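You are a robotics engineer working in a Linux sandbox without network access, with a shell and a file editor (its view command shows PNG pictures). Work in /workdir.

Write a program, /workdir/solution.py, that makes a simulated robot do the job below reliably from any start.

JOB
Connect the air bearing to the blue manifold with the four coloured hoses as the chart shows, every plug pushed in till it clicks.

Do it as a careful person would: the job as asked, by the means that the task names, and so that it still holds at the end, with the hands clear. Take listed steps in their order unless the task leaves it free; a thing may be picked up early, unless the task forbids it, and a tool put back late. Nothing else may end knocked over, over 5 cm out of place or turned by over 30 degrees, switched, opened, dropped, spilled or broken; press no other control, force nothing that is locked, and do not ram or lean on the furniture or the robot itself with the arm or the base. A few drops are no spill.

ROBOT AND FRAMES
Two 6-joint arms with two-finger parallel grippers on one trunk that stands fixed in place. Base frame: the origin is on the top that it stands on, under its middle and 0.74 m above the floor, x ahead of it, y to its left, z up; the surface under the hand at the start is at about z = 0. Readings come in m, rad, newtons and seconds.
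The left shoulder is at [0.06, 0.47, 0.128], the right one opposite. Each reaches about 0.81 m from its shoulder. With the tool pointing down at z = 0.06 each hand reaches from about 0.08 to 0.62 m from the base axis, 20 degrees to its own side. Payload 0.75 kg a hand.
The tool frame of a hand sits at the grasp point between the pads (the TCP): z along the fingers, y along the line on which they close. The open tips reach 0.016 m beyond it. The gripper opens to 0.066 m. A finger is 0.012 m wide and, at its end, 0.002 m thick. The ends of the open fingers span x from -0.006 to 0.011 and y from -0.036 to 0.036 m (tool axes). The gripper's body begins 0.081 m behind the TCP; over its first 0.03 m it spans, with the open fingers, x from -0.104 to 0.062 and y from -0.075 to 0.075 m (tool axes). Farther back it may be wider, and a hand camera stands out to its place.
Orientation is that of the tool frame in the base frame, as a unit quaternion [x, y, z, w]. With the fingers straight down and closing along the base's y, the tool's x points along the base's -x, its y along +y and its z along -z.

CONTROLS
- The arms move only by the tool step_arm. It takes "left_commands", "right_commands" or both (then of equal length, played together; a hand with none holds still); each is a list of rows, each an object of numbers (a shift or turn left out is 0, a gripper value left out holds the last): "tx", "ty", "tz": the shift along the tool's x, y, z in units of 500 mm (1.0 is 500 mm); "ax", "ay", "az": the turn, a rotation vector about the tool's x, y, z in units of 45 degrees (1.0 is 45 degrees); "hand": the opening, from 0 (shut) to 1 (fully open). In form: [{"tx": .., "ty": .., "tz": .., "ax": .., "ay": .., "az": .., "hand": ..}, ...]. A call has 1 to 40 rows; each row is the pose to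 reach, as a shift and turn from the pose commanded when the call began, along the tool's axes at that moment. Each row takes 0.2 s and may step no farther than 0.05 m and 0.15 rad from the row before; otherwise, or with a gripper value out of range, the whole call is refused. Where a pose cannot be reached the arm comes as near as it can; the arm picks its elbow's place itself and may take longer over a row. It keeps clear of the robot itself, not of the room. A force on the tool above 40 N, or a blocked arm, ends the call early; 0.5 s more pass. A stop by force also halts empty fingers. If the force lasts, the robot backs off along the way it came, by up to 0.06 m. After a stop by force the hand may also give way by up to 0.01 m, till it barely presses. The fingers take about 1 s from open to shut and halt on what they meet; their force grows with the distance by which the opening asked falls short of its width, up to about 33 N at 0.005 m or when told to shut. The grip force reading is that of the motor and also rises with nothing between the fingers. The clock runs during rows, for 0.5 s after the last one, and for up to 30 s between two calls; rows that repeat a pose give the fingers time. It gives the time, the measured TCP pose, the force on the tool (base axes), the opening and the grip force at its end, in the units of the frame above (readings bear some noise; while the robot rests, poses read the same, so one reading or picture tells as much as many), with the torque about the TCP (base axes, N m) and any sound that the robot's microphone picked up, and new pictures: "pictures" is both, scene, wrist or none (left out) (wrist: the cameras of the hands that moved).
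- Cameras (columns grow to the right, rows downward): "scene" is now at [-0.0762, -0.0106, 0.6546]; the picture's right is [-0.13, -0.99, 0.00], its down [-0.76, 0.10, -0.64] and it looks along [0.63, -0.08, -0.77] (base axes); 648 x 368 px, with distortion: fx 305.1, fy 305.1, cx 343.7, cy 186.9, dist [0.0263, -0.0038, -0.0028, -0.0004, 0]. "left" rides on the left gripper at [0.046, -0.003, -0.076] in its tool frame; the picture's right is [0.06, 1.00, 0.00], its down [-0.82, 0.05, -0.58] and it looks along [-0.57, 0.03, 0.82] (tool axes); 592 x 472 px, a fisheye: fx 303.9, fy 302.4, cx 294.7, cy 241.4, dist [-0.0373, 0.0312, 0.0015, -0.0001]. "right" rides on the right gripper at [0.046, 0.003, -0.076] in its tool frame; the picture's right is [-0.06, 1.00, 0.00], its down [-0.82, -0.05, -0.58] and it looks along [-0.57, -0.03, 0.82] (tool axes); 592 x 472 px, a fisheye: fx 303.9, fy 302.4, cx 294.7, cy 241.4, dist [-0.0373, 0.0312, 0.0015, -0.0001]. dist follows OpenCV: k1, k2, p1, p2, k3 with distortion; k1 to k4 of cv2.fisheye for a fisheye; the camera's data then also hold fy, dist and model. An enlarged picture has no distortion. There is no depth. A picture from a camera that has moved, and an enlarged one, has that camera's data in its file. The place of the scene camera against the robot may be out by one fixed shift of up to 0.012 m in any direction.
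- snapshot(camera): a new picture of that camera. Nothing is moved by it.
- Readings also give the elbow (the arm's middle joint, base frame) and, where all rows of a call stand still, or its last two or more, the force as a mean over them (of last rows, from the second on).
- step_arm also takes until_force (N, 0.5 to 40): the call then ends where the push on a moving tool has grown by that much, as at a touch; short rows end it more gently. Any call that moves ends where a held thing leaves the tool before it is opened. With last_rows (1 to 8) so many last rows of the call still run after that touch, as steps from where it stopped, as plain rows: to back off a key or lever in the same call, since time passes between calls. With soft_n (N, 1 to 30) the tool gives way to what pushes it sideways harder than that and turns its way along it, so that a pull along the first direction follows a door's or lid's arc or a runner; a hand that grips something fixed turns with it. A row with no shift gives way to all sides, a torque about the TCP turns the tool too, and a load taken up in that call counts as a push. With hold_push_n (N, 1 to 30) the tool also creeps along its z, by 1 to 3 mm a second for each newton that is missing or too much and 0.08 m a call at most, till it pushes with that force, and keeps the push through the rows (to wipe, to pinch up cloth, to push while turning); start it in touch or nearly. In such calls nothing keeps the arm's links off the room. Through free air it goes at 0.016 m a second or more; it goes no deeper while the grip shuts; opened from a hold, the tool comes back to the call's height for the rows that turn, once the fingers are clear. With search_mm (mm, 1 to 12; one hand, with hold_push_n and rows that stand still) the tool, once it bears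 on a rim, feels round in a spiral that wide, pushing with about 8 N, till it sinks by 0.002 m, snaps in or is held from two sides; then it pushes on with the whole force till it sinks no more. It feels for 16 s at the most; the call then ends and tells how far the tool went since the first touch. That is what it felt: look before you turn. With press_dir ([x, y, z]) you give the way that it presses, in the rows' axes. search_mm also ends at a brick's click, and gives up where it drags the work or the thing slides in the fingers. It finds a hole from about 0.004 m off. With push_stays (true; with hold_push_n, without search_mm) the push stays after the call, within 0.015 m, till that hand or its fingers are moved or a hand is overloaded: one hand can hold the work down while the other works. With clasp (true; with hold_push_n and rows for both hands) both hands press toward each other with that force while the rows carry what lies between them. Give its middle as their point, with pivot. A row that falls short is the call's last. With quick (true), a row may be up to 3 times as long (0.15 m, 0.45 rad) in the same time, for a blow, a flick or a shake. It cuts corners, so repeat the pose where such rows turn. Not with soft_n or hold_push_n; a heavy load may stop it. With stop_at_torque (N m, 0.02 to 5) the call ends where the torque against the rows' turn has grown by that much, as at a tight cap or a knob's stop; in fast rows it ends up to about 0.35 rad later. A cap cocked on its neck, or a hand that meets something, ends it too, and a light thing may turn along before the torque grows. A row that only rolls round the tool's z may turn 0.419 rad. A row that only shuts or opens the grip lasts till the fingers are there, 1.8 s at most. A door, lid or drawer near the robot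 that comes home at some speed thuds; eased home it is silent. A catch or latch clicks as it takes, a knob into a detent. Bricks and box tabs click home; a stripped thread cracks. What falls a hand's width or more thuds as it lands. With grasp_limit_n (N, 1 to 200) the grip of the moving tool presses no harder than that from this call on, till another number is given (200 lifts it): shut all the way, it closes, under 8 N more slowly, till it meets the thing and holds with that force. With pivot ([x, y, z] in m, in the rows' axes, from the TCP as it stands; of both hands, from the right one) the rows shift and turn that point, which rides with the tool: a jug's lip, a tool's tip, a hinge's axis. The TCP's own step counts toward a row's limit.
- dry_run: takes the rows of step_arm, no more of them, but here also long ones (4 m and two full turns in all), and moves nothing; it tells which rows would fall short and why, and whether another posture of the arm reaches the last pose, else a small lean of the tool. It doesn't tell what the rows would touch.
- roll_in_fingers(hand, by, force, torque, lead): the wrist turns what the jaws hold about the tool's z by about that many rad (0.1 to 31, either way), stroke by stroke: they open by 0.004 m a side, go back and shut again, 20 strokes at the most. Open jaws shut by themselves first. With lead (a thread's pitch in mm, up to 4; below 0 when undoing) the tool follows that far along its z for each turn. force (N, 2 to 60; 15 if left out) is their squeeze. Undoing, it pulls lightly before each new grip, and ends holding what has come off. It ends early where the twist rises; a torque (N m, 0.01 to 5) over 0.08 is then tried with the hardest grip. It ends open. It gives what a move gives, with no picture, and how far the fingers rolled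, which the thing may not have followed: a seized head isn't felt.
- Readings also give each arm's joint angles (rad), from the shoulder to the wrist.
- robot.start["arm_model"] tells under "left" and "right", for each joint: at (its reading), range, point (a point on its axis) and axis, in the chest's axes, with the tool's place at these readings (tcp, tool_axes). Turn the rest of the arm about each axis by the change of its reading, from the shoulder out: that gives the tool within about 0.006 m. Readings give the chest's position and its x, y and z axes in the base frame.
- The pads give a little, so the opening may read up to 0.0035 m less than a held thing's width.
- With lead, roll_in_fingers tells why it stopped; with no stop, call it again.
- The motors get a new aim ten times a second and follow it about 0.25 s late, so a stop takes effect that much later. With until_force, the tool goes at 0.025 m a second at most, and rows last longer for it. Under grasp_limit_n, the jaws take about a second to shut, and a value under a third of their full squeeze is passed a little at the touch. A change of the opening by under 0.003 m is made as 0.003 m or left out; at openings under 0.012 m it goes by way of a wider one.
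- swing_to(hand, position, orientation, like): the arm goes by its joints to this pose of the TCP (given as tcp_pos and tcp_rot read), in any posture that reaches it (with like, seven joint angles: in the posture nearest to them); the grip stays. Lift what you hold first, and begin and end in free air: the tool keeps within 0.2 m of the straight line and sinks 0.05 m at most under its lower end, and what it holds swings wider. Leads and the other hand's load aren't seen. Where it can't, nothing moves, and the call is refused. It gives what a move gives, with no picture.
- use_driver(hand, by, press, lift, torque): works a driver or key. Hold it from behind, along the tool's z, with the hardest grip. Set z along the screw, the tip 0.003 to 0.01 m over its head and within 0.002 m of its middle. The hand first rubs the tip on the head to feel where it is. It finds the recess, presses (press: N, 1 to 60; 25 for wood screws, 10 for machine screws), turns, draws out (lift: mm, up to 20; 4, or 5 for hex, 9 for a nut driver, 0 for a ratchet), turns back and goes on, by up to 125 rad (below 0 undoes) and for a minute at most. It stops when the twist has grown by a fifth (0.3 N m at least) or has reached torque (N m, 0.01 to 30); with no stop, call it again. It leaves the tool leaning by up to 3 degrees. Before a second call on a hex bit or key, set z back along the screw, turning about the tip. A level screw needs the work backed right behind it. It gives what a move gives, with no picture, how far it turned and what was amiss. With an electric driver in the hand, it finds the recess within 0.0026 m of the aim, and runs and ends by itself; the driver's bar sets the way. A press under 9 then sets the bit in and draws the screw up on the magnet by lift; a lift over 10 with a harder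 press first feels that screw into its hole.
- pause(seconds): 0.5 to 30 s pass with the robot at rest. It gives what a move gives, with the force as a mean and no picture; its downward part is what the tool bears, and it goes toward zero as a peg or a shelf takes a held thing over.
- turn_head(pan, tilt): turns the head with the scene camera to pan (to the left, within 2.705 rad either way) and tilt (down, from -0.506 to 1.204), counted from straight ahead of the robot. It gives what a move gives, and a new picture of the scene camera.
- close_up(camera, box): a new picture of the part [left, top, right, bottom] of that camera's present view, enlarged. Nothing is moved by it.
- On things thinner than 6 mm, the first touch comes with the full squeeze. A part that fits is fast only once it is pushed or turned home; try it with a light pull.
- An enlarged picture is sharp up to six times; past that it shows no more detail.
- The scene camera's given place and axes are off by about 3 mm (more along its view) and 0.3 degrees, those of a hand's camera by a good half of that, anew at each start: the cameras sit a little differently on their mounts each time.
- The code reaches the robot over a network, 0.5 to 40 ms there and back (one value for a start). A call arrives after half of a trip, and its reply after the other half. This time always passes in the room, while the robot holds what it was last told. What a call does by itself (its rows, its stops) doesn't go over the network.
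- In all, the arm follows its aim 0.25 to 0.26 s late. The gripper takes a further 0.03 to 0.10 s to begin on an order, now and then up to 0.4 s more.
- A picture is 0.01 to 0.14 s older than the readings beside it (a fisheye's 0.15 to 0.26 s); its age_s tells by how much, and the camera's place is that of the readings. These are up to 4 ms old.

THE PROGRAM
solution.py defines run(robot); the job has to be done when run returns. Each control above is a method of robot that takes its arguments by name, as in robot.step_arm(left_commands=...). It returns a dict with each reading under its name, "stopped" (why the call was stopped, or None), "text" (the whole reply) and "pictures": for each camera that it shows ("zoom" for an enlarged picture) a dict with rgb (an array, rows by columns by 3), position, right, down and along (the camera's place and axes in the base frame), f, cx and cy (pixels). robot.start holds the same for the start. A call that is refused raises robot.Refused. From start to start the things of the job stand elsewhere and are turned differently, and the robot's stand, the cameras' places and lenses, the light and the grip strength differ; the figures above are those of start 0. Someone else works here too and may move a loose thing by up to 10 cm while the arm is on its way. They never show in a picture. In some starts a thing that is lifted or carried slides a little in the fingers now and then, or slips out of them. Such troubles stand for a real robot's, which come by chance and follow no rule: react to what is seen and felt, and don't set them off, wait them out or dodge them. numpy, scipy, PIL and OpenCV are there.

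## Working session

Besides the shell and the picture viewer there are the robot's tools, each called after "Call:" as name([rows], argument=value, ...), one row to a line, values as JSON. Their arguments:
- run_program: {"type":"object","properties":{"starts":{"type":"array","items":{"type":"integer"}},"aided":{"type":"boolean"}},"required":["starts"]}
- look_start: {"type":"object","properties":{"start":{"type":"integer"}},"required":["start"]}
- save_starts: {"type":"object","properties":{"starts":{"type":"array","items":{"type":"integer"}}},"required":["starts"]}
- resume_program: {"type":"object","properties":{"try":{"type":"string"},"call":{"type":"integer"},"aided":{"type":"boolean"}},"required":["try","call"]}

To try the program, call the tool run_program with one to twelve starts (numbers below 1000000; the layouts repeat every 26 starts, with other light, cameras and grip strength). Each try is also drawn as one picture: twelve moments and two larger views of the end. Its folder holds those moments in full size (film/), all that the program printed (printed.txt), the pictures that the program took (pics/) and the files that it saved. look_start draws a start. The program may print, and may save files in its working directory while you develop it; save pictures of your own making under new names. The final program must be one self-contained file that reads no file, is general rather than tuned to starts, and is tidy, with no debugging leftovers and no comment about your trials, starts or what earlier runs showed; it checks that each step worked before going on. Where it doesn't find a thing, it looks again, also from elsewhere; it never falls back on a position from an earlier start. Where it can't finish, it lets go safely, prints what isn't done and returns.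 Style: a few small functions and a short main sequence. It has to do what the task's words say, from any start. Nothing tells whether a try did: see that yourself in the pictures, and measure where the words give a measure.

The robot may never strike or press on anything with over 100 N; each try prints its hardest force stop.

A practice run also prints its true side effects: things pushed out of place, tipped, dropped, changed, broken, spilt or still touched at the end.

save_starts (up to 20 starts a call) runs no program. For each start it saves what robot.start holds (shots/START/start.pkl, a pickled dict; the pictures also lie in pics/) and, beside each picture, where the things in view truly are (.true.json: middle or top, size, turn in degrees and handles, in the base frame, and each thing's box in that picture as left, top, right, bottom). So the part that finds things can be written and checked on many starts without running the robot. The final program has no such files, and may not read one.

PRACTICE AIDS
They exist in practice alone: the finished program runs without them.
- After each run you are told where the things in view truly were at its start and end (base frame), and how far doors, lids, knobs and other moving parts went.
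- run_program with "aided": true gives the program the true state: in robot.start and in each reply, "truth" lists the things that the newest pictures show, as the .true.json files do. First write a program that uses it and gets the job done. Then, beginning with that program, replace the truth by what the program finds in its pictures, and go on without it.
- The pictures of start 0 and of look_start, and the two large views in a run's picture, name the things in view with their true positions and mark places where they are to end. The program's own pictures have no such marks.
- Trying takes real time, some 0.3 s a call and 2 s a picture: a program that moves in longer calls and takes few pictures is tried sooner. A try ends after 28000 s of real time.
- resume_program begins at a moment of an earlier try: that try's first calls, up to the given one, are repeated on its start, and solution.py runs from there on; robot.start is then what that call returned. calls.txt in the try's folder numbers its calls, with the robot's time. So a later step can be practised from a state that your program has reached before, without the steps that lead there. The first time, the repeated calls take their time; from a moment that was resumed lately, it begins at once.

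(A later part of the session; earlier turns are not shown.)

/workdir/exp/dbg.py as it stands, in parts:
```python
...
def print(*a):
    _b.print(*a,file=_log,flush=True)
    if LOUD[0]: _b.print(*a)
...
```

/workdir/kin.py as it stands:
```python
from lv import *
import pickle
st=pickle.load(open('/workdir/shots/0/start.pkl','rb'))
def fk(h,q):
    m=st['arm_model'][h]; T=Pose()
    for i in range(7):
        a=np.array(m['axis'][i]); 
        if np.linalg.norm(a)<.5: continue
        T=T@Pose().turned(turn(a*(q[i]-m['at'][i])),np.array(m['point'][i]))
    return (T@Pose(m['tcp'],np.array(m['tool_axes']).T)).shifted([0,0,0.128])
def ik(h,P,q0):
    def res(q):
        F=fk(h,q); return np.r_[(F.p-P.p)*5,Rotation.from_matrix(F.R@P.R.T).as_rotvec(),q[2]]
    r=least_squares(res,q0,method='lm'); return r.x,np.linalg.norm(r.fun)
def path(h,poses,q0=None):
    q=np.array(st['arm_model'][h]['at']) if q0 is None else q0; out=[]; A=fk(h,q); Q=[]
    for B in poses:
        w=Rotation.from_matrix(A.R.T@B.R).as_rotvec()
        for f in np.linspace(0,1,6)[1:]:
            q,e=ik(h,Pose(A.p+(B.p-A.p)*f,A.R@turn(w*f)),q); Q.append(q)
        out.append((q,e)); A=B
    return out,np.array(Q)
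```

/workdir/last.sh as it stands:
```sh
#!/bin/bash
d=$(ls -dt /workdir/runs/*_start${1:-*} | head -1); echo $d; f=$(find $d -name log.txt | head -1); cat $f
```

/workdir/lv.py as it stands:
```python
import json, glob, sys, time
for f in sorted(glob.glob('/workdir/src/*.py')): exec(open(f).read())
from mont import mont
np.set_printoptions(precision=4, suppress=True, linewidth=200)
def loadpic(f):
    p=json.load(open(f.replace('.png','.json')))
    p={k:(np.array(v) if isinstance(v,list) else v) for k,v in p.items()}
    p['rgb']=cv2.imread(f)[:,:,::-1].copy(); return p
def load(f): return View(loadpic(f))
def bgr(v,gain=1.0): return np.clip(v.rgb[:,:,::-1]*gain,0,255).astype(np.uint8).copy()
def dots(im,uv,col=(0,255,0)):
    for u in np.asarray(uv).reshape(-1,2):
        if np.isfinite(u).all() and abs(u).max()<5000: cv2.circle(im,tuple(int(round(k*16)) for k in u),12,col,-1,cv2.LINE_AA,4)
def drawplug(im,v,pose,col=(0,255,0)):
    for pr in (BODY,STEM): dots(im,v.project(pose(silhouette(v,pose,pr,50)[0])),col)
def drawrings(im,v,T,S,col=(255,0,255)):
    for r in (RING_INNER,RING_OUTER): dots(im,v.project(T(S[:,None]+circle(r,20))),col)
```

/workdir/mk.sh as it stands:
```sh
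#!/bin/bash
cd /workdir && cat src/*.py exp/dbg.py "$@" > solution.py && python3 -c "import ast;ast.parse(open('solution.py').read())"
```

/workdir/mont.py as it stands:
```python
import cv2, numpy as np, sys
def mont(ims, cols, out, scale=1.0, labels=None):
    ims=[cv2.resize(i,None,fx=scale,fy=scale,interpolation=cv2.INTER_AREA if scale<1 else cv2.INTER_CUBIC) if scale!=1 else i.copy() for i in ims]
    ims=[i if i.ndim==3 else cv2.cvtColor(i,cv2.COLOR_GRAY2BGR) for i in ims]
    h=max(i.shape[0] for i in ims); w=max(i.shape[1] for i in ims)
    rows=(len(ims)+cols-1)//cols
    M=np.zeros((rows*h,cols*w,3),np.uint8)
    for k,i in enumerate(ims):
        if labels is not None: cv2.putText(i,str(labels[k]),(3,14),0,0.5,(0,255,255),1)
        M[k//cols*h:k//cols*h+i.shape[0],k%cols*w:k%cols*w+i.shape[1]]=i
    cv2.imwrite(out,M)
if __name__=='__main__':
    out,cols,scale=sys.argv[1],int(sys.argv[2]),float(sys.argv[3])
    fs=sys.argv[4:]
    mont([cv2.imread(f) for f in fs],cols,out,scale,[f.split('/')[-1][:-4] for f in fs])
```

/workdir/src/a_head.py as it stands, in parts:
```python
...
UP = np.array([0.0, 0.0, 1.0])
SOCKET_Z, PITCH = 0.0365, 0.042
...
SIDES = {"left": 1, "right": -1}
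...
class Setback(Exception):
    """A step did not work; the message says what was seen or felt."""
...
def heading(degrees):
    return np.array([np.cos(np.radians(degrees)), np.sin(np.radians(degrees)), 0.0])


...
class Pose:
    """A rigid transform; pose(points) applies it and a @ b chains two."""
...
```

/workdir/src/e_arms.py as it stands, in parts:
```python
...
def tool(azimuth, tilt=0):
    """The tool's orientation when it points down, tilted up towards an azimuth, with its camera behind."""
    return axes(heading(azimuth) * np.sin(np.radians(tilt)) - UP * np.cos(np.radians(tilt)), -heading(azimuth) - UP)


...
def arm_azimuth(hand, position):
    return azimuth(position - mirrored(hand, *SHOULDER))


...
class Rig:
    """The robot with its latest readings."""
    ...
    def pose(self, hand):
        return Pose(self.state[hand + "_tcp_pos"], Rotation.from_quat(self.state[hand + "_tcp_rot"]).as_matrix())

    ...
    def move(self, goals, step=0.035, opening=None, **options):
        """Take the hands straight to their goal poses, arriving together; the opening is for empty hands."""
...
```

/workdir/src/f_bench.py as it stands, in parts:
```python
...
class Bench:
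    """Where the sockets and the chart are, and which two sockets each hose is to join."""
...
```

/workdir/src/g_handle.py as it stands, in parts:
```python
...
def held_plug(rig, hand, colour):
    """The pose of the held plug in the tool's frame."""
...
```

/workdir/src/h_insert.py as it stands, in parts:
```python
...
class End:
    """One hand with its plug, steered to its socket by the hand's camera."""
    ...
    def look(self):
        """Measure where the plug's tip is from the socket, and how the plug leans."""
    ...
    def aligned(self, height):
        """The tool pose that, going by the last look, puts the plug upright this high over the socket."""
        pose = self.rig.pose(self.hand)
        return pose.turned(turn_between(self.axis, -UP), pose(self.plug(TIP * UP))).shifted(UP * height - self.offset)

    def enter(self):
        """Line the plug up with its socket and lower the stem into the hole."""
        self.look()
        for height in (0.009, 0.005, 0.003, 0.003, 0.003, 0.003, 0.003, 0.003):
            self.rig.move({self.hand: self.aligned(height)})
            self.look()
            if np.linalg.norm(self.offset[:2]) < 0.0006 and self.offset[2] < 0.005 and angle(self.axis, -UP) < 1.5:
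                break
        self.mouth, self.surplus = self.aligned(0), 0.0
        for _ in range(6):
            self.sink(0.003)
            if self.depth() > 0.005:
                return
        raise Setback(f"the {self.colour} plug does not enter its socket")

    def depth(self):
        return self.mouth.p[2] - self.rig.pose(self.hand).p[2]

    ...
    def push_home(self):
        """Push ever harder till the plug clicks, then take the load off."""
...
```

```bash
cd /workdir && ./last.sh | tail -n +91 | grep -v fit_plug | awk '/^t=/{f=$0; sub(/.*F /,"",f); sub(/ op.*/,"",f); e=$0; sub(/.*err /,"",e); sub(/ F.*/,"",e); last=$1" "e" "f; next} {print substr($0,5,110), "|", last}' | cut -c1-150; python3 mont.py tmp/m.png 2 1 $(ls runs/020_start3/pics/*_scene.png | tail -1) $(ls runs/020_start3/pics/*_zoom.png | tail -1)
```

```text
look left off [0.9 0.2 3. ] tilt [-0.1  0.1] q [0.64 0.31] E [ 0.8 -0.   1.8] lean 49 p [ 6.4 -0.3  5.1] | 
look left off [0.7 0.2 3. ] tilt [-0.2 -0. ] q [0.66 0.34] E [ 0.6 -0.2  2.1] lean 49 p [ 6.4 -0.6  5.6] | t=70.6 [ 0.8 -0.2  0.2] 0.3° [2.5, -3.2, 1.
look left off [ 0.3 -0.   2.7] tilt [-0.1 -0.4] q [0.64 0.33] E [ 0.9 -0.1  1.8] lean 49 p [ 6.6 -0.5  5.4] | t=71.7 [ 0.4  0.4 -0.5] 0.4° [3.7, -3.3,
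sink left depth -1.3 surplus 1.6 | t=73.0 [-0.5 -0.   1.6] 0.4° [1.9, -0.7, 2.5]
sink left depth 1.2 surplus 2.1 | t=74.2 [-1.   0.8  0.5] 0.1° [-2.5, 2.6, 3.1]
sink left depth 4.0 surplus 2.3 | t=75.3 [-0.2  0.8  0.2] 0.2° [-3.4, 4.4, 5.1]
sink left depth 5.2 surplus 4.1 | t=76.5 [ 0.5 -0.   1.8] 0.1° [-3.7, 6.4, 7.8]
look right off [-10.4   0.6  10. ] tilt [ 3.3 -1.7] q [0.63 0.24] E [-0.9 -4.6  3.8] lean 50 p [1.6 1.  8.8] | t=76.5 [ 0.5 -0.   1.8] 0.1° [-3.7, 6.4
look right off [-1.7 -1.1  5.4] tilt [-0.3 -1.4] q [0.58 0.23] E [-1.4 -4.8  3.5] lean 50 p [1.8 1.5 9.3] | t=77.7 [-0.8 -1.2 -2.5] 0.3° [-9.4, -6.2, 
look right off [0.3 2.7 9.1] tilt [0.5 0.3] q [0.53 0.44] E [-2.6 -4.2  3.7] lean 49 p [2.  1.2 8.8] | t=78.8 [0.7 2.5 3.2] 0.7° [-1.1, -0.8, 3.6]
look right off [-0.3  0.4  5.5] tilt [0.1 0.2] q [0.62 0.37] E [-2.4 -4.2  3.7] lean 49 p [1.8 1.4 8.4] | t=79.9 [-0.2  0.4  1.8] 0.2° [0.9, 0.0, 3.0]
look right off [-0.2 -0.7  2.9] tilt [ 0.3 -0.2] q [0.51 0.34] E [-2.5 -4.1  3.8] lean 49 p [2.4 1.6 8. ] | t=81.0 [-0.5  0.3  0.2] 0.2° [2.3, 1.4, 3.
look right off [-0.6 -2.5  0.3] tilt [-0.3 -1.2] q [0.63 0.32] E [-2.6 -4.3  3.8] lean 50 p [2.3 1.3 8. ] | t=82.1 [-0.5 -2.1 -2.7] 0.6° [-4.5, -2.3, 
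look right off [-0.6  0.4  1.9] tilt [-0.1  0.1] q [0.54 0.32] E [-2.8 -4.1  3.7] lean 50 p [1.5 1.1 8.5] | t=83.2 [-0.3  0.4 -0.7] 0.2° [-0.3, -0.9, 
look right off [-0.5  0.6  2.6] tilt [-0.3 -1. ] q [0.55 0.33] E [-2.5 -4.2  3.6] lean 51 p [1.8 1.1 8.4] | t=84.4 [-0.4  0.6 -0.8] 0.3° [-1.3, 0.0, 2
look right off [2.8 2.3 4.8] tilt [0.3 2. ] q [0.57 0.4 ] E [-2.7 -4.4  3.5] lean 49 p [2.  1.2 8.5] | t=85.5 [2.9 0.9 1.9] 0.6° [2.0, 1.3, 3.2]
sink right depth 1.5 surplus -3.1 | t=86.8 [-0.5 -1.7 -3.1] 1.1° [0.9, 1.4, -0.5]
sink right depth 1.7 surplus -0.3 | t=87.9 [-1.  -1.   2.8] 0.3° [-6.3, -4.2, 1.9]
sink right depth 3.9 surplus 0.5 | t=89.1 [-0.8  0.4  0.8] 0.5° [-6.8, -7.3, 4.3]
sink right depth 4.3 surplus 3.1 | t=90.2 [0.  0.2 2.6] 0.4° [-8.7, -9.5, 10.2]
sink right depth 4.7 surplus 5.7 | t=91.4 [0.  1.  2.6] 0.3° [-3.0, -7.4, 9.8]
sink right depth 5.7 surplus 7.7 | t=92.5 [0.  0.9 2. ] 0.4° [-3.2, -5.6, 12.6]
sink left depth 5.7 surplus 7.6 | t=93.7 [ 1.2 -2.1  3.5] 0.7° [-2.1, 6.0, 10.2]
sink left depth 5.9 surplus 11.4 | t=94.8 [ 1.1 -2.4  3.8] 0.6° [1.4, -0.9, 11.7]
sink left depth 6.2 surplus 15.1 | t=95.9 [ 1.  -2.4  3.7] 0.6° [2.2, -2.7, 12.9]
sink left depth 10.2 surplus 15.1 | t=97.1 [ 0.4 -0.7  0. ] 0.7° [3.7, -5.7, 10.3]
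sink left depth 10.5 surplus 18.8 | t=98.2 [ 0.6 -0.4  3.7] 0.4° [-1.4, -1.3, 16.8]
sink left depth 11.0 surplus 22.3 | t=99.4 [ 0.6 -0.5  3.5] 0.5° [-0.7, 0.1, 19.5]
sink left depth 11.5 surplus 25.8 | t=100.5 [ 0.5 -0.2  3.5] 0.6° [-0.3, 1.0, 22.6]
sink left depth 12.0 surplus 29.3 | t=101.7 [ 0.6 -0.5  3.5] 0.6° [-7.3, 7.6, 27.5]
sink left depth 12.3 surplus 33.0 | t=102.8 [ 0.6 -0.6  3.7] 0.3° [-5.6, 9.3, 31.4]
sink left depth 14.0 surplus 35.3 | t=103.9 [ 0.6 -0.9  2.3] 0.3° [-7.8, 9.0, 33.9]
> step_arm ['heard: snap'] | t=103.9 [ 0.6 -0.9  2.3] 0.3° [-7.8, 9.0, 33.9]
sink left depth 20.2 surplus 33.1 | t=105.1 [-0.  -0.3 -2.2] 0.7° [-8.1, 7.0, 29.8]
sink left depth 19.3 surplus 4.9 | t=107.8 [ -0.2   1.1 -28.2] 2.5° [15.0, -25.1, -5.4]
sink right depth 10.1 surplus 11.6 | t=109.0 [-0.2  1.1  3.9] 0.2° [-5.4, -4.5, 11.2]
sink right depth 10.8 surplus 14.9 | t=110.1 [-0.2  1.1  3.3] 0.4° [-4.3, -3.2, 11.8]
sink right depth 11.9 surplus 17.8 | t=111.2 [0.  0.9 2.9] 0.4° [-9.8, -7.7, 14.5]
sink right depth 12.3 surplus 21.4 | t=112.4 [0.1 0.9 3.6] 0.6° [-10.1, -10.3, 18.9]
sink right depth 12.4 surplus 25.3 | t=113.5 [0.1 1.2 3.9] 0.4° [-11.8, -9.5, 19.4]
sink right depth 12.6 surplus 29.1 | t=114.7 [0.1 1.3 3.8] 0.4° [-5.2, -9.5, 24.7]
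> step_arm ['heard: snap'] | t=114.7 [0.1 1.3 3.8] 0.4° [-5.2, -9.5, 24.7]
sink right depth 16.7 surplus 29.0 | t=115.8 [-0.1  1.  -0.1] 0.2° [-3.9, -6.4, 23.9]
sink right depth 16.6 surplus 4.1 | t=118.4 [ -0.7   0.4 -24.9] 1.7° [6.3, 11.8, -3.4]
grip left 0.0258 0.0 | t=118.4 [ -0.7   0.4 -24.9] 1.7° [6.3, 11.8, -3.4]
grip right 0.0258 0.5 | t=118.4 [ -0.7   0.4 -24.9] 1.7° [6.3, 11.8, -3.4]
```

View /workdir/tmp/m.png

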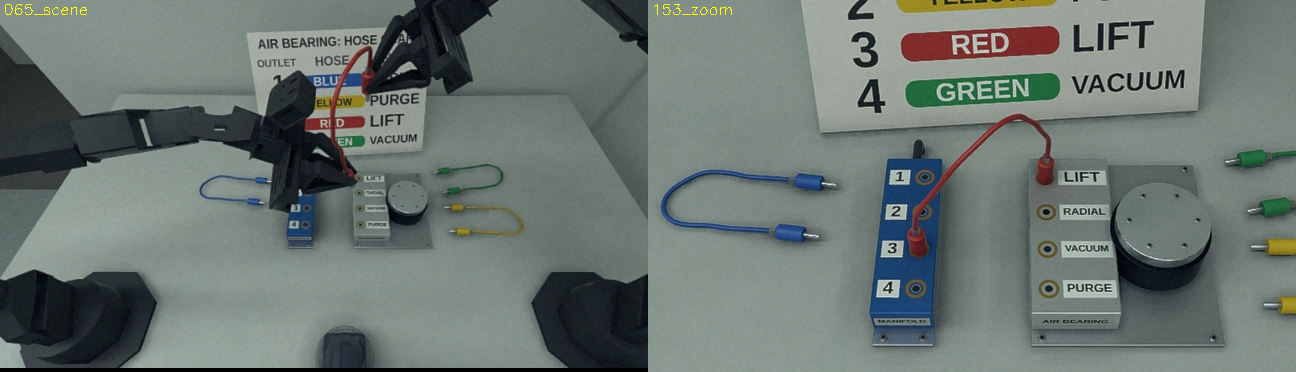

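```bash
cd /workdir && grep -n "62.5 s\|61.3 s" runs/020_start3/calls.txt; python3 - <<'EOF'
s=open('/workdir/src/h_insert.py').read()
a=s.index("        self.look()\n        for height in"); b=s.index("    def depth(self)")
s=s[:a]+'''        for height in (0.010, 0.006):
            self.look()
            self.rig.move({self.hand: self.aligned(height)})
        self.look()
        self.mouth, self.surplus = self.aligned(0), 0.0
        for _ in range(14):
            aside = np.linalg.norm((self.rig.pose(self.hand).p - self.mouth.p)[:2])
            self.sink(0.003 if aside < 0.0008 or self.depth() > 0 else np.clip(-0.002 - self.depth(), 0, 0.003))
            if self.depth() > 0.008:
                return
        raise Setback(f"the {self.colour} plug does not enter its socket")

'''+s[b:]
open('/workdir/src/h_insert.py','w').write(s)
EOF
cat > exp/fake.py <<'EOF'
def fake_bench(rig, x, y):
    b=Bench.__new__(Bench); b.sockets=np.array([[[x-PITCH*i,yy,SOCKET_Z] for i in range(4)] for yy in (y,y-0.12)])
    b.plan={'red': (2, 0), 'yellow': (1, 3), 'blue': (0, 1), 'green': (3, 2)}; b.chart=np.array([x+0.16,y-0.06,0]); b.scene=rig.look('scene'); return b
EOF
cat > exp/e14.py <<'EOF'
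_sink=End.sink
def sink(self,step):
    r=_sink(self,step)
    if self.depth()>0.002:
        keep=self.plug,self.camera_error; self.look(); self.camera_error=keep[1]
    return r
End.sink=sink
def run(robot):
    rig=Rig(robot); bench=fake_bench(rig,0.379,0.084)
    ends=[End(rig,bench,h,'red',held_plug(rig,h,'red')) for h in SIDES]
    for e in ends: e.enter(); e.push_home()
EOF
./mk.sh exp/fake.py exp/e14.py
cat > push.sh <<'EOF'
#!/bin/bash
/workdir/last.sh $1 | grep -v fit_plug | awk '/^t=/{f=$0; sub(/.*F /,"",f); sub(/ op.*/,"",f); e=$0; sub(/.*err /,"",e); sub(/ F.*/,"",e); last=e" "f; next} /sink/{printf "\n%s %s %s |%s", substr($2,1,1),$4,$6,last; next} /look/{s=$0; sub(/.*off/,"",s); sub(/ E .*lean/," L",s); printf " ##%s", s; next} {printf "\n%s", substr($0,1,100)}' | sed 's/  */ /g; s/\[ /[/g'
EOF
chmod +x push.sh
```

```text
58:58 61.3 s step_arm
59:59 62.5 s step_arm
60:60 62.5 s snapshot
```

Call:
resume_program(try="020_start3", call=59)

```text
start 3: the program ran to its end; ended at 116 s after 77 calls; force stops 0; side effects: ab red a is still touched; ab red b is still touched; picture: runs/021_start3/film.png
truly, at the start (base frame, m): blue test hose middle [0.378, 0.299, 0.004]; blue hose plug middle [0.334, 0.213, 0.008], turned 160.0 degrees; blue hose plug middle [0.398, 0.204, 0.008], turned 171.0 degrees; yellow test hose middle [0.287, -0.353, 0.004]; yellow hose plug middle [0.256, -0.262, 0.008], turned 177.0 degrees; yellow hose plug middle [0.32, -0.262, 0.008], turned 4.0 degrees; red test hose middle [0.182, 0.305, 0.004]; red hose plug middle [0.203, 0.21, 0.008], turned 33.0 degrees; red hose plug middle [0.257, 0.244, 0.008], turned -150.0 degrees; green test hose middle [0.416, -0.349, 0.004]; green hose plug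 middle [0.367, -0.266, 0.008], turned -173.0 degrees; green hose plug middle [0.43, -0.254, 0.008], turned -176.0 degrees; hose chart middle [0.58, 0.006, 0.133], turned -85.0 degrees
truly, at the end (base frame, m): blue test hose middle [0.378, 0.299, 0.004]; blue hose plug middle [0.334, 0.213, 0.008], turned 160.0 degrees; yellow test hose middle [0.287, -0.353, 0.004]; yellow hose plug middle [0.256, -0.262, 0.008], turned 177.0 degrees; yellow hose plug middle [0.32, -0.262, 0.008], turned 4.0 degrees; red test hose middle [0.334, 0.025, 0.131]; red hose plug middle [0.383, -0.035, 0.046], turned 67.0 degrees; red hose plug middle [0.299, 0.087, 0.046], turned 67.0 degrees; green test hose middle [0.416, -0.349, 0.004]; green hose plug middle [0.367, -0.266, 0.008], turned -173.0 degrees; green hose plug middle [0.43, -0.254, 0.008], turned -176.0 degrees; hose chart middle [0.58, 0.006, 0.133], turned -85.0 degrees
```

```bash
cd /workdir; ./push.sh
```

```text
/workdir/runs/021_start3
 held_plug left p [6. -0.5 5.5] z [0.751 0.047 0.659] lean 49 above 8.0 ok True
 held_plug right p [2. 1.2 8.7] z [0.756 0.019 0.654] lean 49 above 2.6 ok True ## [-3.8 -3.1 22.6] tilt [-2.1 -1. ] q [0.55 0.49] L 49 p [6.2 -0.5 5.7] ## [1.6 -0.2 10.3] tilt [-0.4 -0.7] q [0.61 0.38] L 48 p [6.4 -0.1 5.4] ## [-0.6 -0.7 6.5] tilt [0.3 -0.1] q [0.67 0.29] L 48 p [6.2 -0.5 5.1]
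l -2.9 -0.6 |[-1.1 -0.8 -0.6] 0.4° [1.6, -1.3, 4.2]
l -1.4 -1.2 |[-0.2 0.3 -0.6] 0.3° [-0.3, 0.4, 3.6]
l 0.9 -0.5 |[-0.2 -0.4 0.7] 0.3° [-0.1, 0.6, 3.2]
l 3.0 0.4 |[0.7 -0.7 0.9] 0.1° [-2.9, 3.5, 6.8] ## [0.2 -0.2 -3.1] tilt [-1.3 2.4] q [0.65 0.22] L 51 p [5.9 -0.4 5.6]
l 3.3 3.1 |[0.7 -0.9 2.7] 0.4° [-0.4, 1.4, 7.9] ## [0.2 -0.3 -3.2] tilt [-1.5 2.5] q [0.68 0.27] L 51 p [6.1 -0.4 5.4]
l 5.6 3.8 |[0.5 -0.6 0.7] 0.7° [1.5, -0.4, 8.0] ## [0.1 -0.4 -5.6] tilt [-1.3 1.7] q [0.62 0.23] L 51 p [6.2 -0.5 5.4]
l 8.7 3.7 |[0.2 -0. -0.1] 0.4° [-0.3, -0.8, 5.1] ## [-0. -0.7 -8.8] tilt [-1.4 0.5] q [0.54 0.22] L 49 p [6. -0.2 5.6]
l 10.7 5.7 |[0.4 -0. 2. ] 0.3° [-1.4, 1.5, 10.8] ## [0. -0.6 -10.5] tilt [-1.3 -0.3] q [0.56 0.21] L 48 p [6. -0.3 5.2]
l 11.2 9.2 |[0.6 -0.3 3.5] 0.4° [-4.5, 5.9, 15.9] ## [-0.1 -0.9 -10.8] tilt [-1.9 -0.1] q [0.57 0.23] L 48 p [5.9 -0.5 5. ]
l 11.2 13.2 |[0.3 -0.4 4. ] 0.7° [-4.5, 6.7, 19.8] ## [-0.1 -0.5 -10.9] tilt [-2.1 1.1] q [0.55 0.26] L 50 p [6.1 -0.3 5.4]
l 11.3 17.1 |[0.4 -0.5 3.9] 0.5° [-7.6, 10.0, 21.1] ## [-0.2 -0.6 -11. ] tilt [-2.4 1.1] q [0.49 0.24] L 50 p [6.1 -0.3 5.5]
l 12.1 20.3 |[0.6 -1.3 3.2] 0.3° [-6.0, 11.2, 27.5] ## [-0.2 -0.5 -11.2] tilt [-2.6 2.3] q [0.54 0.22] L 51 p [5.5 -0.3 4.8]
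l 12.3 24.1 |[0.5 -1.3 3.8] 0.5° [-10.6, 12.1, 31.7] ## [-0.2 -0.3 -11.2] tilt [-2.7 3. ] q [0.54 0.23] L 52 p [5.3 -0.3 4.7]
l 12.6 27.8 |[0.4 -1.4 3.7] 0.9° [-7.9, 12.3, 33.6] ## [-0.4 -0.3 -11.2] tilt [-2.7 2.9] q [0.57 0.21] L 52 p [5.1 -0.3 4.7]
l 12.9 31.5 |[0.5 -1.6 3.7] 0.3° [-12.9, 12.9, 32.8] ## [-0.2 -0.2 -11.2] tilt [-2.5 3. ] q [0.55 0.22] L 52 p [5.2 -0.4 4.2]
l 17.4 31.0 |[-0.1 -2.1 -0.5] 0.5° [-6.6, 5.4, 32.3] ## [-0.1 -0. -12.3] tilt [-1. 3.2] q [0.52 0.24] L 52 p [4.4 -0.6 1.8]
 >> step_arm ['heard: snap']
l 20.9 31.5 |[-0.4 -1.4 0.5] 0.6° [-3.6, 4.8, 33.4] ## [-1.6 13.1 -14.1] tilt [-3.2 16.6] q [0.3 0.2] L 65 p [6.7 -0.7 -2.8]
l 19.8 5.1 |[-0.1 0.3 -26.4] 2.3° [12.4, -27.0, -1.9] ## [-1.2 11.1 -14.2] tilt [-1.3 13.1] q [0.44 0.19] L 59 p [5.4 -1.1 -1.3] ## [-10.6 0.3 8.5] tilt [3.2 -1.9] q [0.59 0.23] L 49 p [1.9 1.4 8.7] ## [-1.7 -2.3 10.1] tilt [0.4 0.5] q [0.63 0.18] L 49 p [1.7 1.3 8.5] ## [-0.8 0.2 5.2] tilt [-0.5 -0.7] q [0.58 0.19] L 50 p [1.7 1.2 9.1]
r -3.9 1.7 |[1.6 2.7 1.7] 0.4° [1.3, 0.7, 2.8]
r -1.3 1.0 |[-0.1 1.4 -0.7] 0.2° [3.5, 3.5, 1.9]
r -0.1 -0.2 |[-0.5 0.4 -1.2] 0.4° [4.8, 4.3, 1.5]
r 0.6 2.1 |[-0.1 -0.4 2.3] 0.6° [4.2, 1.7, 3.0]
r 1.9 3.8 |[1. -1.6 1.7] 0.4° [2.3, 1.9, 4.3]
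r 3.5 5.2 |[0.4 -0.3 1.4] 0.2° [-1.0, -2.5, 4.9] ## [-0. 1.1 -3.4] tilt [0.2 0.9] q [0.58 0.22] L 49 p [1.6 1.2 9.2]
r 5.4 6.3 |[0.8 -0.3 1.1] 0.6° [-8.3, -9.8, 10.4] ## [0.1 0.6 -4.9] tilt [-0.2 0.4] q [0.59 0.27] L 48 p [2. 1.1 8.3]
r 5.7 9.0 |[0.9 0.3 2.7] 0.5° [-3.5, -6.1, 10.2] ## [0. 1.2 -5.2] tilt [-0.2 0.1] q [0.57 0.24] L 49 p [1.8 1.1 8.8]
r 10.2 7.5 |[0.5 0.5 -1.5] 0.3° [-4.7, -4.5, 7.4] ## [0. 0.7 -9.6] tilt [0.4 -0.5] q [0.45 0.23] L 49 p [2.1 1. 8.7]
r 10.7 11.0 |[0.6 0.5 3.5] 0.2° [-3.6, -8.6, 12.9] ## [-0. 1.3 -10.3] tilt [-0.1 0.1] q [0.46 0.2 ] L 49 p [1.8 1. 8.7]
r 11.7 14.0 |[0.6 0.3 3. ] 0.3° [-2.1, -8.8, 15.7] ## [-0. 1.6 -11. ] tilt [0.1 0.8] q [0.49 0.17] L 49 p [1.6 0.9 9. ]
r 12.3 17.4 |[1. 0.3 3.4] 0.7° [-8.9, -9.1, 15.5] ## [-0.1 0. -11.3] tilt [-0.3 -0.4] q [0.5 0.18] L 51 p [2.2 1.4 7.7]
r 12.6 21.1 |[0.9 0.4 3.7] 0.6° [-9.5, -10.2, 17.6] ## [-0.1 0.1 -11.7] tilt [-0. -1.5] q [0.47 0.2 ] L 51 p [2. 1.4 8.4]
r 12.8 24.9 |[0.7 0.5 3.8] 0.5° [-9.5, -11.9, 20.5] ## [-0.1 1.5 -12.2] tilt [0.1 -0.2] q [0.48 0.14] L 50 p [1.8 1.4 8.9]
r 12.9 28.8 |[0.8 0.5 3.9] 0.4° [-8.5, -12.5, 24.8] ## [0. 0.7 -12. ] tilt [0.4 -0.4] q [0.53 0.19] L 50 p [1.8 1.4 8.9]
 >> step_arm ['heard: snap']
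r 17.3 28.4 |[1.1 0.4 -0.4] 0.2° [-9.6, -10.2, 24.3] ## [1.4 -5.4 -15.4] tilt [2.4 -6.5] q [0.37 0.12] L 56 p [3.6 1.3 6.3]
r 16.9 4.4 |[0.6 0.5 -24. ] 1.3° [6.6, 10.0, -0.2] ## [1.1 -7.5 -15. ] tilt [2.2 -9.5] q [0.33 0.15] L 57 p [3.7 1.7 5.8]
```

```bash
cd /workdir && cat > t13.py <<'EOF'
from kin import *
def jac(h,q):
    F=fk(h,q); J=[]
    for i in (0,1,3,4,5,6):
        d=np.zeros(7); d[i]=1e-5; G=fk(h,q+d); J.append(np.r_[G.p-F.p,Rotation.from_matrix(G.R@F.R.T).as_rotvec()]/1e-5)
    return np.array(J).T
for name,K in (('menagerie',np.array([43,265,227,10,37,10.])),('stiffwrist',np.array([100,400,300,40,60,20.]))):
  print(name)
  for h,s,x,y in (('left',1,0.295,0.084),('right',-1,0.379,-0.037),('left',1,0.16,0.13),('left',1,0.44,-0.07),('right',-1,0.16,0.015),('right',-1,0.44,-0.19),('right',-1,0.3,-0.19)):
    az=-s*max(90,22-s*arm_azimuth(h,np.array([x,y,0])))
    o,Q=path(h,[Pose([0.25,0.06*s,0.3],tool(-90*s,60)),Pose([x,y,0.27],tool(az,50)),Pose([x,y,0.062],tool(az,50))])
    J=jac(h,o[2][0]); C=J@np.diag(1/K)@J.T; d=C@np.array([0,0,-25,0,0,0]); r=heading(arm_azimuth(h,np.array([x,y,0])))
    pre=np.linalg.solve(C,np.r_[-0.0057,0.0093,-0.0315,0,0,0])
    print(h,x,y,'offset mm',(d[:3]*1000).round(1),'radial/vert %.2f'%(d[:3]@r/-d[2]),'tang %.2f'%(d[:3]@np.cross(UP,r)/-d[2]),'rot',np.degrees(d[3:]).round(1))
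EOF
python3 t13.py; grep -A0 "^t=" runs/021_start3/*/log.txt runs/021_start3/log.txt 2>/dev/null | head -0; head -c 600 runs/021_start3/calls.txt | tail -3; ls runs/021_start3
```

```text
menagerie
left 0.295 0.084 offset mm [-11.3  24.7 -46.2] radial/vert -0.58 tang 0.07 rot [ 9.5 -3.6 -6. ]
right 0.379 -0.037 offset mm [-12.7 -28.  -60.4] radial/vert -0.50 tang -0.10 rot [-11.4  -3.9   7. ]
left 0.16 0.13 offset mm [ -4.6  24.  -35.3] radial/vert -0.69 tang 0.07 rot [ 8.  -4.2 -4.1]
left 0.44 -0.07 offset mm [ -5.9  32.3 -83.6] radial/vert -0.36 tang 0.16 rot [14.2 -4.6 -6. ]
right 0.16 0.015 offset mm [ -1.4 -22.6 -45.7] radial/vert -0.49 tang -0.07 rot [-7.1 -5.1  4.2]
right 0.44 -0.19 offset mm [-22.7 -32.4 -61.4] radial/vert -0.61 tang -0.21 rot [-14.   -1.4   8.5]
right 0.3 -0.19 offset mm [-18.5 -25.7 -42.3] radial/vert -0.75 tang -0.06 rot [-10.5  -2.3   7.3]
stiffwrist
left 0.295 0.084 offset mm [ -4.9  12.2 -25.7] radial/vert -0.51 tang 0.08 rot [ 4.2 -0.1 -0.8]
right 0.379 -0.037 offset mm [ -7.1 -12.  -32.5] radial/vert -0.43 tang -0.04 rot [-4.4  0.4  1.4]
left 0.16 0.13 offset mm [ -0.9  13.7 -20.9] radial/vert -0.64 tang 0.14 rot [ 4.3 -0.9 -0.2]
left 0.44 -0.07 offset mm [ -8.1  13.2 -46.4] radial/vert -0.33 tang 0.02 rot [ 5.6  1.1 -1.9]
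right 0.16 0.015 offset mm [ -0.6 -13.  -28.1] radial/vert -0.46 tang -0.07 rot [-4.  -1.   0.5]
right 0.44 -0.19 offset mm [ -8.7 -10.9 -28.5] radial/vert -0.47 tang -0.13 rot [-4.5  0.9  1.5]
right 0.3 -0.19 offset mm [ -6.5 -11.  -20.9] radial/vert -0.60 tang -0.11 rot [-4.1  0.2  1. ]
31 40.1 s snapshot
32 41.1 s step_arm
33 41.2 s sncalls.txt
film
film.png
log.txt
pics
printed.txt
solution.py
```

```bash
cd /workdir && ls && wc -l src/*.py exp/*.py && cat mk.sh last.sh push.sh && cat src/a_head.py src/b_vision.py
```

```text
exp
kin.py
last.sh
lp.py
lv.py
mk.sh
mont.py
pics
push.sh
runs
shots
solution.py
src
start0
survey
t1.py
t10.py
t11.py
t12.py
t13.py
t2.py
t3.py
t4.py
t5.py
t6.py
t7.py
t8.py
t9.py
t9b.py
tmp
  202 src/a_head.py
   94 src/b_vision.py
   47 src/c_spot.py
   50 src/d_chart.py
   85 src/e_arms.py
   75 src/f_bench.py
   97 src/g_handle.py
   83 src/h_insert.py
   57 exp/base.py
   44 exp/bot.py
   44 exp/dbg.py
   29 exp/e1.py
   19 exp/e10.py
   31 exp/e11.py
   13 exp/e12.py
   10 exp/e13.py
   11 exp/e14.py
   14 exp/e2.py
   33 exp/e3.py
   27 exp/e4.py
    5 exp/e5.py
   18 exp/e6.py
    7 exp/e7.py
    8 exp/e8.py
    8 exp/e9.py
    3 exp/fake.py
   18 exp/rings0.py
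 1132 total
#!/bin/bash
cd /workdir && cat src/*.py exp/dbg.py "$@" > solution.py && python3 -c "import ast;ast.parse(open('solution.py').read())"
#!/bin/bash
d=$(ls -dt /workdir/runs/*_start${1:-*} | head -1); echo $d; f=$(find $d -name log.txt | head -1); cat $f
#!/bin/bash
/workdir/last.sh $1 | grep -v fit_plug | awk '/^t=/{f=$0; sub(/.*F /,"",f); sub(/ op.*/,"",f); e=$0; sub(/.*err /,"",e); sub(/ F.*/,"",e); last=e" "f; next} /sink/{printf "\n%s %s %s |%s", substr($2,1,1),$4,$6,last; next} /look/{s=$0; sub(/.*off/,"",s); sub(/ E .*lean/," L",s); printf " ##%s", s; next} {printf "\n%s", substr($0,1,100)}' | sed 's/  */ /g; s/\[ /[/g'
"""Connect the air bearing to the manifold with four hoses, as the chart shows."""
import cv2
import numpy as np
from scipy.optimize import least_squares, linear_sum_assignment
from scipy.spatial.transform import Rotation

UP = np.array([0.0, 0.0, 1.0])
SOCKET_Z, PITCH = 0.0365, 0.042
RING_INNER, RING_OUTER = 0.00673, 0.00942
# Plug outlines as (distance from the body's middle towards the tip, radius).
BODY = np.array([(-0.014, 0.006), (-0.012, 0.008), (0.013, 0.008), (0.014, 0.007)])
STEM = np.array([(0.014, 0.003), (0.0283, 0.003), (0.0298, 0.002)])
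TIP = STEM[-1, 0]
COLOURS = ("red", "yellow", "blue", "green")
SIDES = {"left": 1, "right": -1}
SHOULDER = (0.06, 0.47, 0.128)
LEAN = 50  # degrees between the fingers and a plug that is held for pushing in


class Setback(Exception):
    """A step did not work; the message says what was seen or felt."""


# ---------------------------------------------------------------- geometry

def unit(v):
    return v / np.linalg.norm(v, axis=-1, keepdims=True)


def heading(degrees):
    return np.array([np.cos(np.radians(degrees)), np.sin(np.radians(degrees)), 0.0])


def azimuth(v):
    return np.degrees(np.arctan2(v[1], v[0]))


def wrap(degrees):
    return (degrees + 180) % 360 - 180


def angle(a, b):
    return np.degrees(np.arccos(np.clip(unit(a) @ unit(b), -1, 1)))


def turn(vector):
    return Rotation.from_rotvec(vector).as_matrix()


def turn_between(a, b):
    axis = np.cross(a, b)
    return turn(axis / (np.linalg.norm(axis) + 1e-12) * np.radians(angle(a, b)))


def axes(z, x):
    """The rotation with this z axis and its x axis as near to x as can be."""
    z = unit(z)
    x = unit(x - z * (x @ z))
    return np.column_stack([x, np.cross(z, x), z])


class Pose:
    """A rigid transform; pose(points) applies it and a @ b chains two."""

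    def __init__(self, p=(0, 0, 0), R=np.eye(3)):
        self.p, self.R = np.array(p, float), np.array(R, float)

    def __call__(self, points):
        return np.asarray(points) @ self.R.T + self.p

    def __matmul__(self, other):
        return Pose(self(other.p), self.R @ other.R)

    @property
    def z(self):
        return self.R[:, 2]

    def inverse(self):
        return Pose(-self.R.T @ self.p, self.R.T)

    def shifted(self, shift):
        return Pose(self.p + shift, self.R)

    def turned(self, R, pivot):
        return Pose(pivot + R @ (self.p - pivot), R @ self.R)


# ---------------------------------------------------------------- pictures

class View:
    """A picture with its camera."""

    def __init__(self, picture):
        self.rgb = picture["rgb"].astype(np.float32)
        self.pose = Pose(picture["position"], axes(np.array(picture["along"]), np.array(picture["right"])))
        self.f = np.array([picture["f"], picture.get("fy", picture["f"])])
        self.c = np.array([picture["cx"], picture["cy"]])
        self.fisheye = picture.get("model") == "fisheye"
        self.dist = np.array(picture.get("dist", np.zeros(5)), float)

    def project(self, points):
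        q = self.pose.inverse()(points)
        if self.fisheye:
            r = np.hypot(q[..., :1], q[..., 1:2]) + 1e-12
            t = np.minimum(np.arctan2(r, q[..., 2:]), 1.5)
            return q[..., :2] / r * t * np.polyval(np.r_[self.dist[::-1], 1], t * t) * self.f + self.c
        n = np.clip(q[..., :2] / np.maximum(q[..., 2:], 1e-6), -2.5, 2.5)
        k1, k2, p1, p2, _ = self.dist
        rr, tangential = (n * n).sum(-1, keepdims=True), np.array([p2, p1])
        n = n * (1 + k1 * rr + k2 * rr * rr + 2 * (n @ tangential)[..., None]) + rr * tangential
        return n * self.f + self.c

    def rays(self, pixels):
        K = np.array([[self.f[0], 0, self.c[0]], [0, self.f[1], self.c[1]], [0, 0, 1]])
        undistort = cv2.fisheye.undistortPoints if self.fisheye else cv2.undistortPoints
        n = undistort(np.array(pixels, float).reshape(-1, 1, 2), K, self.dist).reshape(-1, 2)
        return unit(np.c_[n, np.ones(len(n))] @ self.pose.R.T)

    def on_level(self, pixels, z):
        rays = self.rays(pixels)
        return self.pose.p + rays * (z - self.pose.p[2]) / rays[:, 2:]

    def shows(self, pixels, margin=2):
        return ((pixels >= margin) & (pixels < np.array(self.rgb.shape[1::-1]) - margin - 1)).all(-1)

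    def flatten(self, plane, size, step):
        """The picture laid onto the x-y plane of a pose, and the points of that plane."""
        x, y = (np.arange(-s / 2, s / 2, step) for s in size)
        points = plane(np.stack([*np.meshgrid(x, y), np.zeros((len(y), len(x)))], -1))
        return sample(self.rgb, self.project(points), cv2.BORDER_CONSTANT), points


def sample(image, pixels, border=cv2.BORDER_REPLICATE):
    return cv2.remap(image, pixels.astype(np.float32), None, cv2.INTER_LINEAR, borderMode=border)


def blur(image, sigma):
    return cv2.GaussianBlur(image, (0, 0), sigma)


def tint(rgb, colour):
    """How strongly each pixel leans to a hose colour; grey gives 0."""
    r, g, b = np.moveaxis(rgb, -1, 0)
    return {"red": r - np.maximum(g, b) - np.maximum(g - b, 0), "green": g - np.maximum(r, b),
            "blue": b - np.maximum(r, g), "yellow": np.minimum(r - b, 1.5 * (g - b))}[colour]


def find_edges(image, pixels, normals, reach):
    """Where an image falls off along each normal: the offsets and the edges' strengths."""
    step = max(reach / 12, 0.5)
    t = np.arange(-reach - 2 * step, reach + 2.5 * step, step)
    along = normals[:, ::-1] * [1, -1]
    profile = sum(sample(image, (pixels + s * along)[:, None] + normals[:, None] * t[:, None]) for s in (-1.5, 0, 1.5))
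    fall = (profile[:, :-2] - profile[:, 2:]) / 3
    fall = np.linalg.norm(fall, axis=2) if fall.ndim == 3 else fall
    t = t[1:-1]
    k = 1 + np.argmax((np.sqrt(np.maximum(fall, 0)) * np.exp(-0.5 * (t / reach) ** 2))[:, 1:-1], axis=1)
    before, peak, after = (fall[np.arange(len(k)), k + i] for i in (-1, 0, 1))
    within = np.clip(0.5 * (before - after) / np.minimum(before - 2 * peak + after, -1e-6), -0.5, 0.5)
    return t[k] + within * step, np.where(peak >= np.maximum(before, after), peak, 0)


def fit_outline(view, outline, guess, pivot, slack, reaches):
    """Move a model till its outline lies on the picture's edges.

    outline(pose) yields (edge image, model points, outward normals in the picture). The model turns
    about the pivot; slack is its likely error (m, rad); reaches are the edge search widths (m).
    Returns the pose and the share of the outline that the picture bears out.
    """
    centre = guess(pivot)
    scale = view.f[0] / np.linalg.norm(centre - view.pose.p)
    x, sigma = np.zeros(6), np.repeat(slack, 3)

    def place(x):
        return guess.turned(turn(x[3:]), centre).shifted(x[:3])

    for reach in reaches:
        reach, found = max(reach * scale, 2.5), []
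        for image, points, normals in outline(place(x)):
            pixels = view.project(place(x)(points))
            seen = view.shows(pixels)
            if seen.any():
                offsets, strength = find_edges(image, pixels[seen], normals[seen], reach)
                found.append((points[seen], normals[seen], pixels[seen] + normals[seen] * offsets[:, None],
                              np.clip(strength / 5 - 0.4, 0, 1)))
        if not found:
            return guess, 0.0
        points, normals, edges, trust = map(np.concatenate, zip(*found))
        width = max(reach / 4, 0.8)

        def misses(x):
            return ((view.project(place(x)(points)) - edges) * normals).sum(1) / width

        for _ in range(3):
            weight = 0.5 * np.sqrt(trust / (1 + misses(x) ** 2))
            x = least_squares(lambda x: np.r_[misses(x) * weight, x / sigma], x, method="lm", x_scale=sigma, max_nfev=15).x
    return place(x), float(np.mean(trust * (np.abs(misses(x)) < 2)))


def circle(radius, count):
    t = np.arange(count) * 2 * np.pi / count
    return radius * np.c_[np.cos(t), np.sin(t), np.zeros(count)]


# ---------------------------------------------------------------- plugs

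def silhouette(view, pose, profile, count):
    """Points spread round the outline of a convex turned part, with their normals in the picture."""
    points = np.concatenate([circle(radius, 48) + UP * height for height, radius in profile])
    pixels = view.project(pose(points))
    corners = cv2.convexHull(pixels.astype(np.float32), returnPoints=False)[:, 0]
    corners = np.r_[corners, corners[:1]]
    sides = np.diff(pixels[corners], axis=0) + 1e-9
    length = np.r_[0, np.cumsum(np.linalg.norm(sides, axis=1))]
    at = (np.arange(count) + 0.5) / count * length[-1]
    normals = unit(sides[np.searchsorted(length, at) - 1, ::-1] * [1, -1])
    return np.column_stack([np.interp(at, length, points[corners, i]) for i in range(3)]), normals


def fit_plug(view, colour, guess, slack=(0.01, 0.2), reach=0.004):
    """The pose of a plug (origin in its body, z towards the tip) and how well the picture bears it out."""
    smooth = blur(view.rgb, 0.8)
    tinted, even = tint(smooth, colour), 20 * np.sqrt(smooth + 5)

    def body(pose, image=tinted):
        points, normals = silhouette(view, pose, BODY, 120)
        eye = pose.inverse()(view.pose.p)
        behind = (points[:, 2] * eye[2] > 0) & (np.abs(points @ unit(np.cross(UP, eye))) < 0.005)
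        yield image, points[~behind], normals[~behind]

    def body_and_stem(pose):
        yield from body(pose, np.dstack([even, 2 * tinted]))
        points, normals = silhouette(view, pose, STEM, 70)
        free = points[:, 2] > STEM[0, 0] + 0.003
        yield even, points[free], normals[free]

    pose, _ = fit_outline(view, body, guess, np.zeros(3), slack, [reach, reach, 0.002, 0.001])
    return fit_outline(view, body_and_stem, pose, np.zeros(3), slack, [0.001, 0.0006, 0.0004, 0.0003])


# ---------------------------------------------------------------- sockets

def fit_rings(view, sockets, guess, slack=(0.01, 0.06), reach=0.003):
    """The transform that lays the sockets' brass rings onto a picture, and how well it fits."""
    brass = tint(blur(view.rgb, 0.8), "yellow")

    def rings(pose):
        for radius, outward in ((RING_OUTER, 1), (RING_INNER, -1)):
            rim = sockets[:, None] + circle(radius, 32)
            pixels = view.project(pose(rim))
            normals = unit((np.roll(pixels, -1, 1) - np.roll(pixels, 1, 1))[..., ::-1] * [1, -1] + 1e-9)
            normals *= np.sign((normals * (pixels - pixels.mean(1, keepdims=True))).sum(-1, keepdims=True))
            yield brass, rim.reshape(-1, 3), outward * normals.reshape(-1, 2)

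    return fit_outline(view, rings, guess, sockets[0], slack, [reach, reach, 0.0015, 0.0008, 0.0004])


def spot_rings(view, plane, size):
    """Middles of the ring-like brass marks on a plane, the clearest first."""
    step = 0.0007
    flat, points = view.flatten(plane, size, step)
    flat = blur(flat, 0.8)
    brass = np.clip(tint(flat, "yellow") / (flat.mean(2) + 15) - 0.05, 0, 0.3)
    y, x = np.mgrid[-22:23, -22:23] * step
    r, sector = np.hypot(x, y), (np.arctan2(y, x) * 3 / np.pi + 3).astype(int) % 6

    def mean(region):
        return cv2.filter2D(brass, -1, (region / region.sum()).astype(np.float32))

    arcs = np.sort([mean((r > RING_INNER) & (r < RING_OUTER) & (sector == k)) for k in range(6)], axis=0)
    score = arcs[:4].mean(0) - mean(r < 0.004) - mean((r > 0.012) & (r < 0.015))
    peaks = (score > 0.03) & (score >= cv2.dilate(score, np.ones((31, 31), np.uint8)))
    return points[peaks][np.argsort(-score[peaks])]


def match_rings(view, sockets, guess, slack=(0.008, 0.06)):
    """The transform near the guess that puts most sockets on ring-like marks in the picture."""
    eye, best, sigma = view.pose.p, (0, guess), np.repeat(slack, 3)
    rays = unit(spot_rings(view, guess @ Pose(sockets.mean(0)), (0.3, 0.3))[:12] - eye)

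    def place(x):
        return guess.turned(turn(x[3:]), eye).shifted(x[:3])

    def gaps(x):
        return np.cross((place(x)(sockets) - eye)[:, None], rays)

    for ray in rays:
        for socket in guess(sockets):
            if angle(socket - eye, ray) < 10:
                x = np.r_[0, 0, 0, np.cross(unit(socket - eye), ray)]
                for limit in (0.014, 0.008, 0.003):
                    sizes = np.linalg.norm(gaps(x), axis=2)
                    pairs = (sizes < limit) & (sizes == sizes.min(1, keepdims=True))
                    x = least_squares(lambda x: np.r_[gaps(x)[pairs].ravel() / 0.001, x / sigma], x, x_scale=sigma).x
                best = max(best, (pairs.sum() - 0.15 * np.sum((x / sigma) ** 2), place(x)), key=lambda b: b[0])
    return best[1]
```

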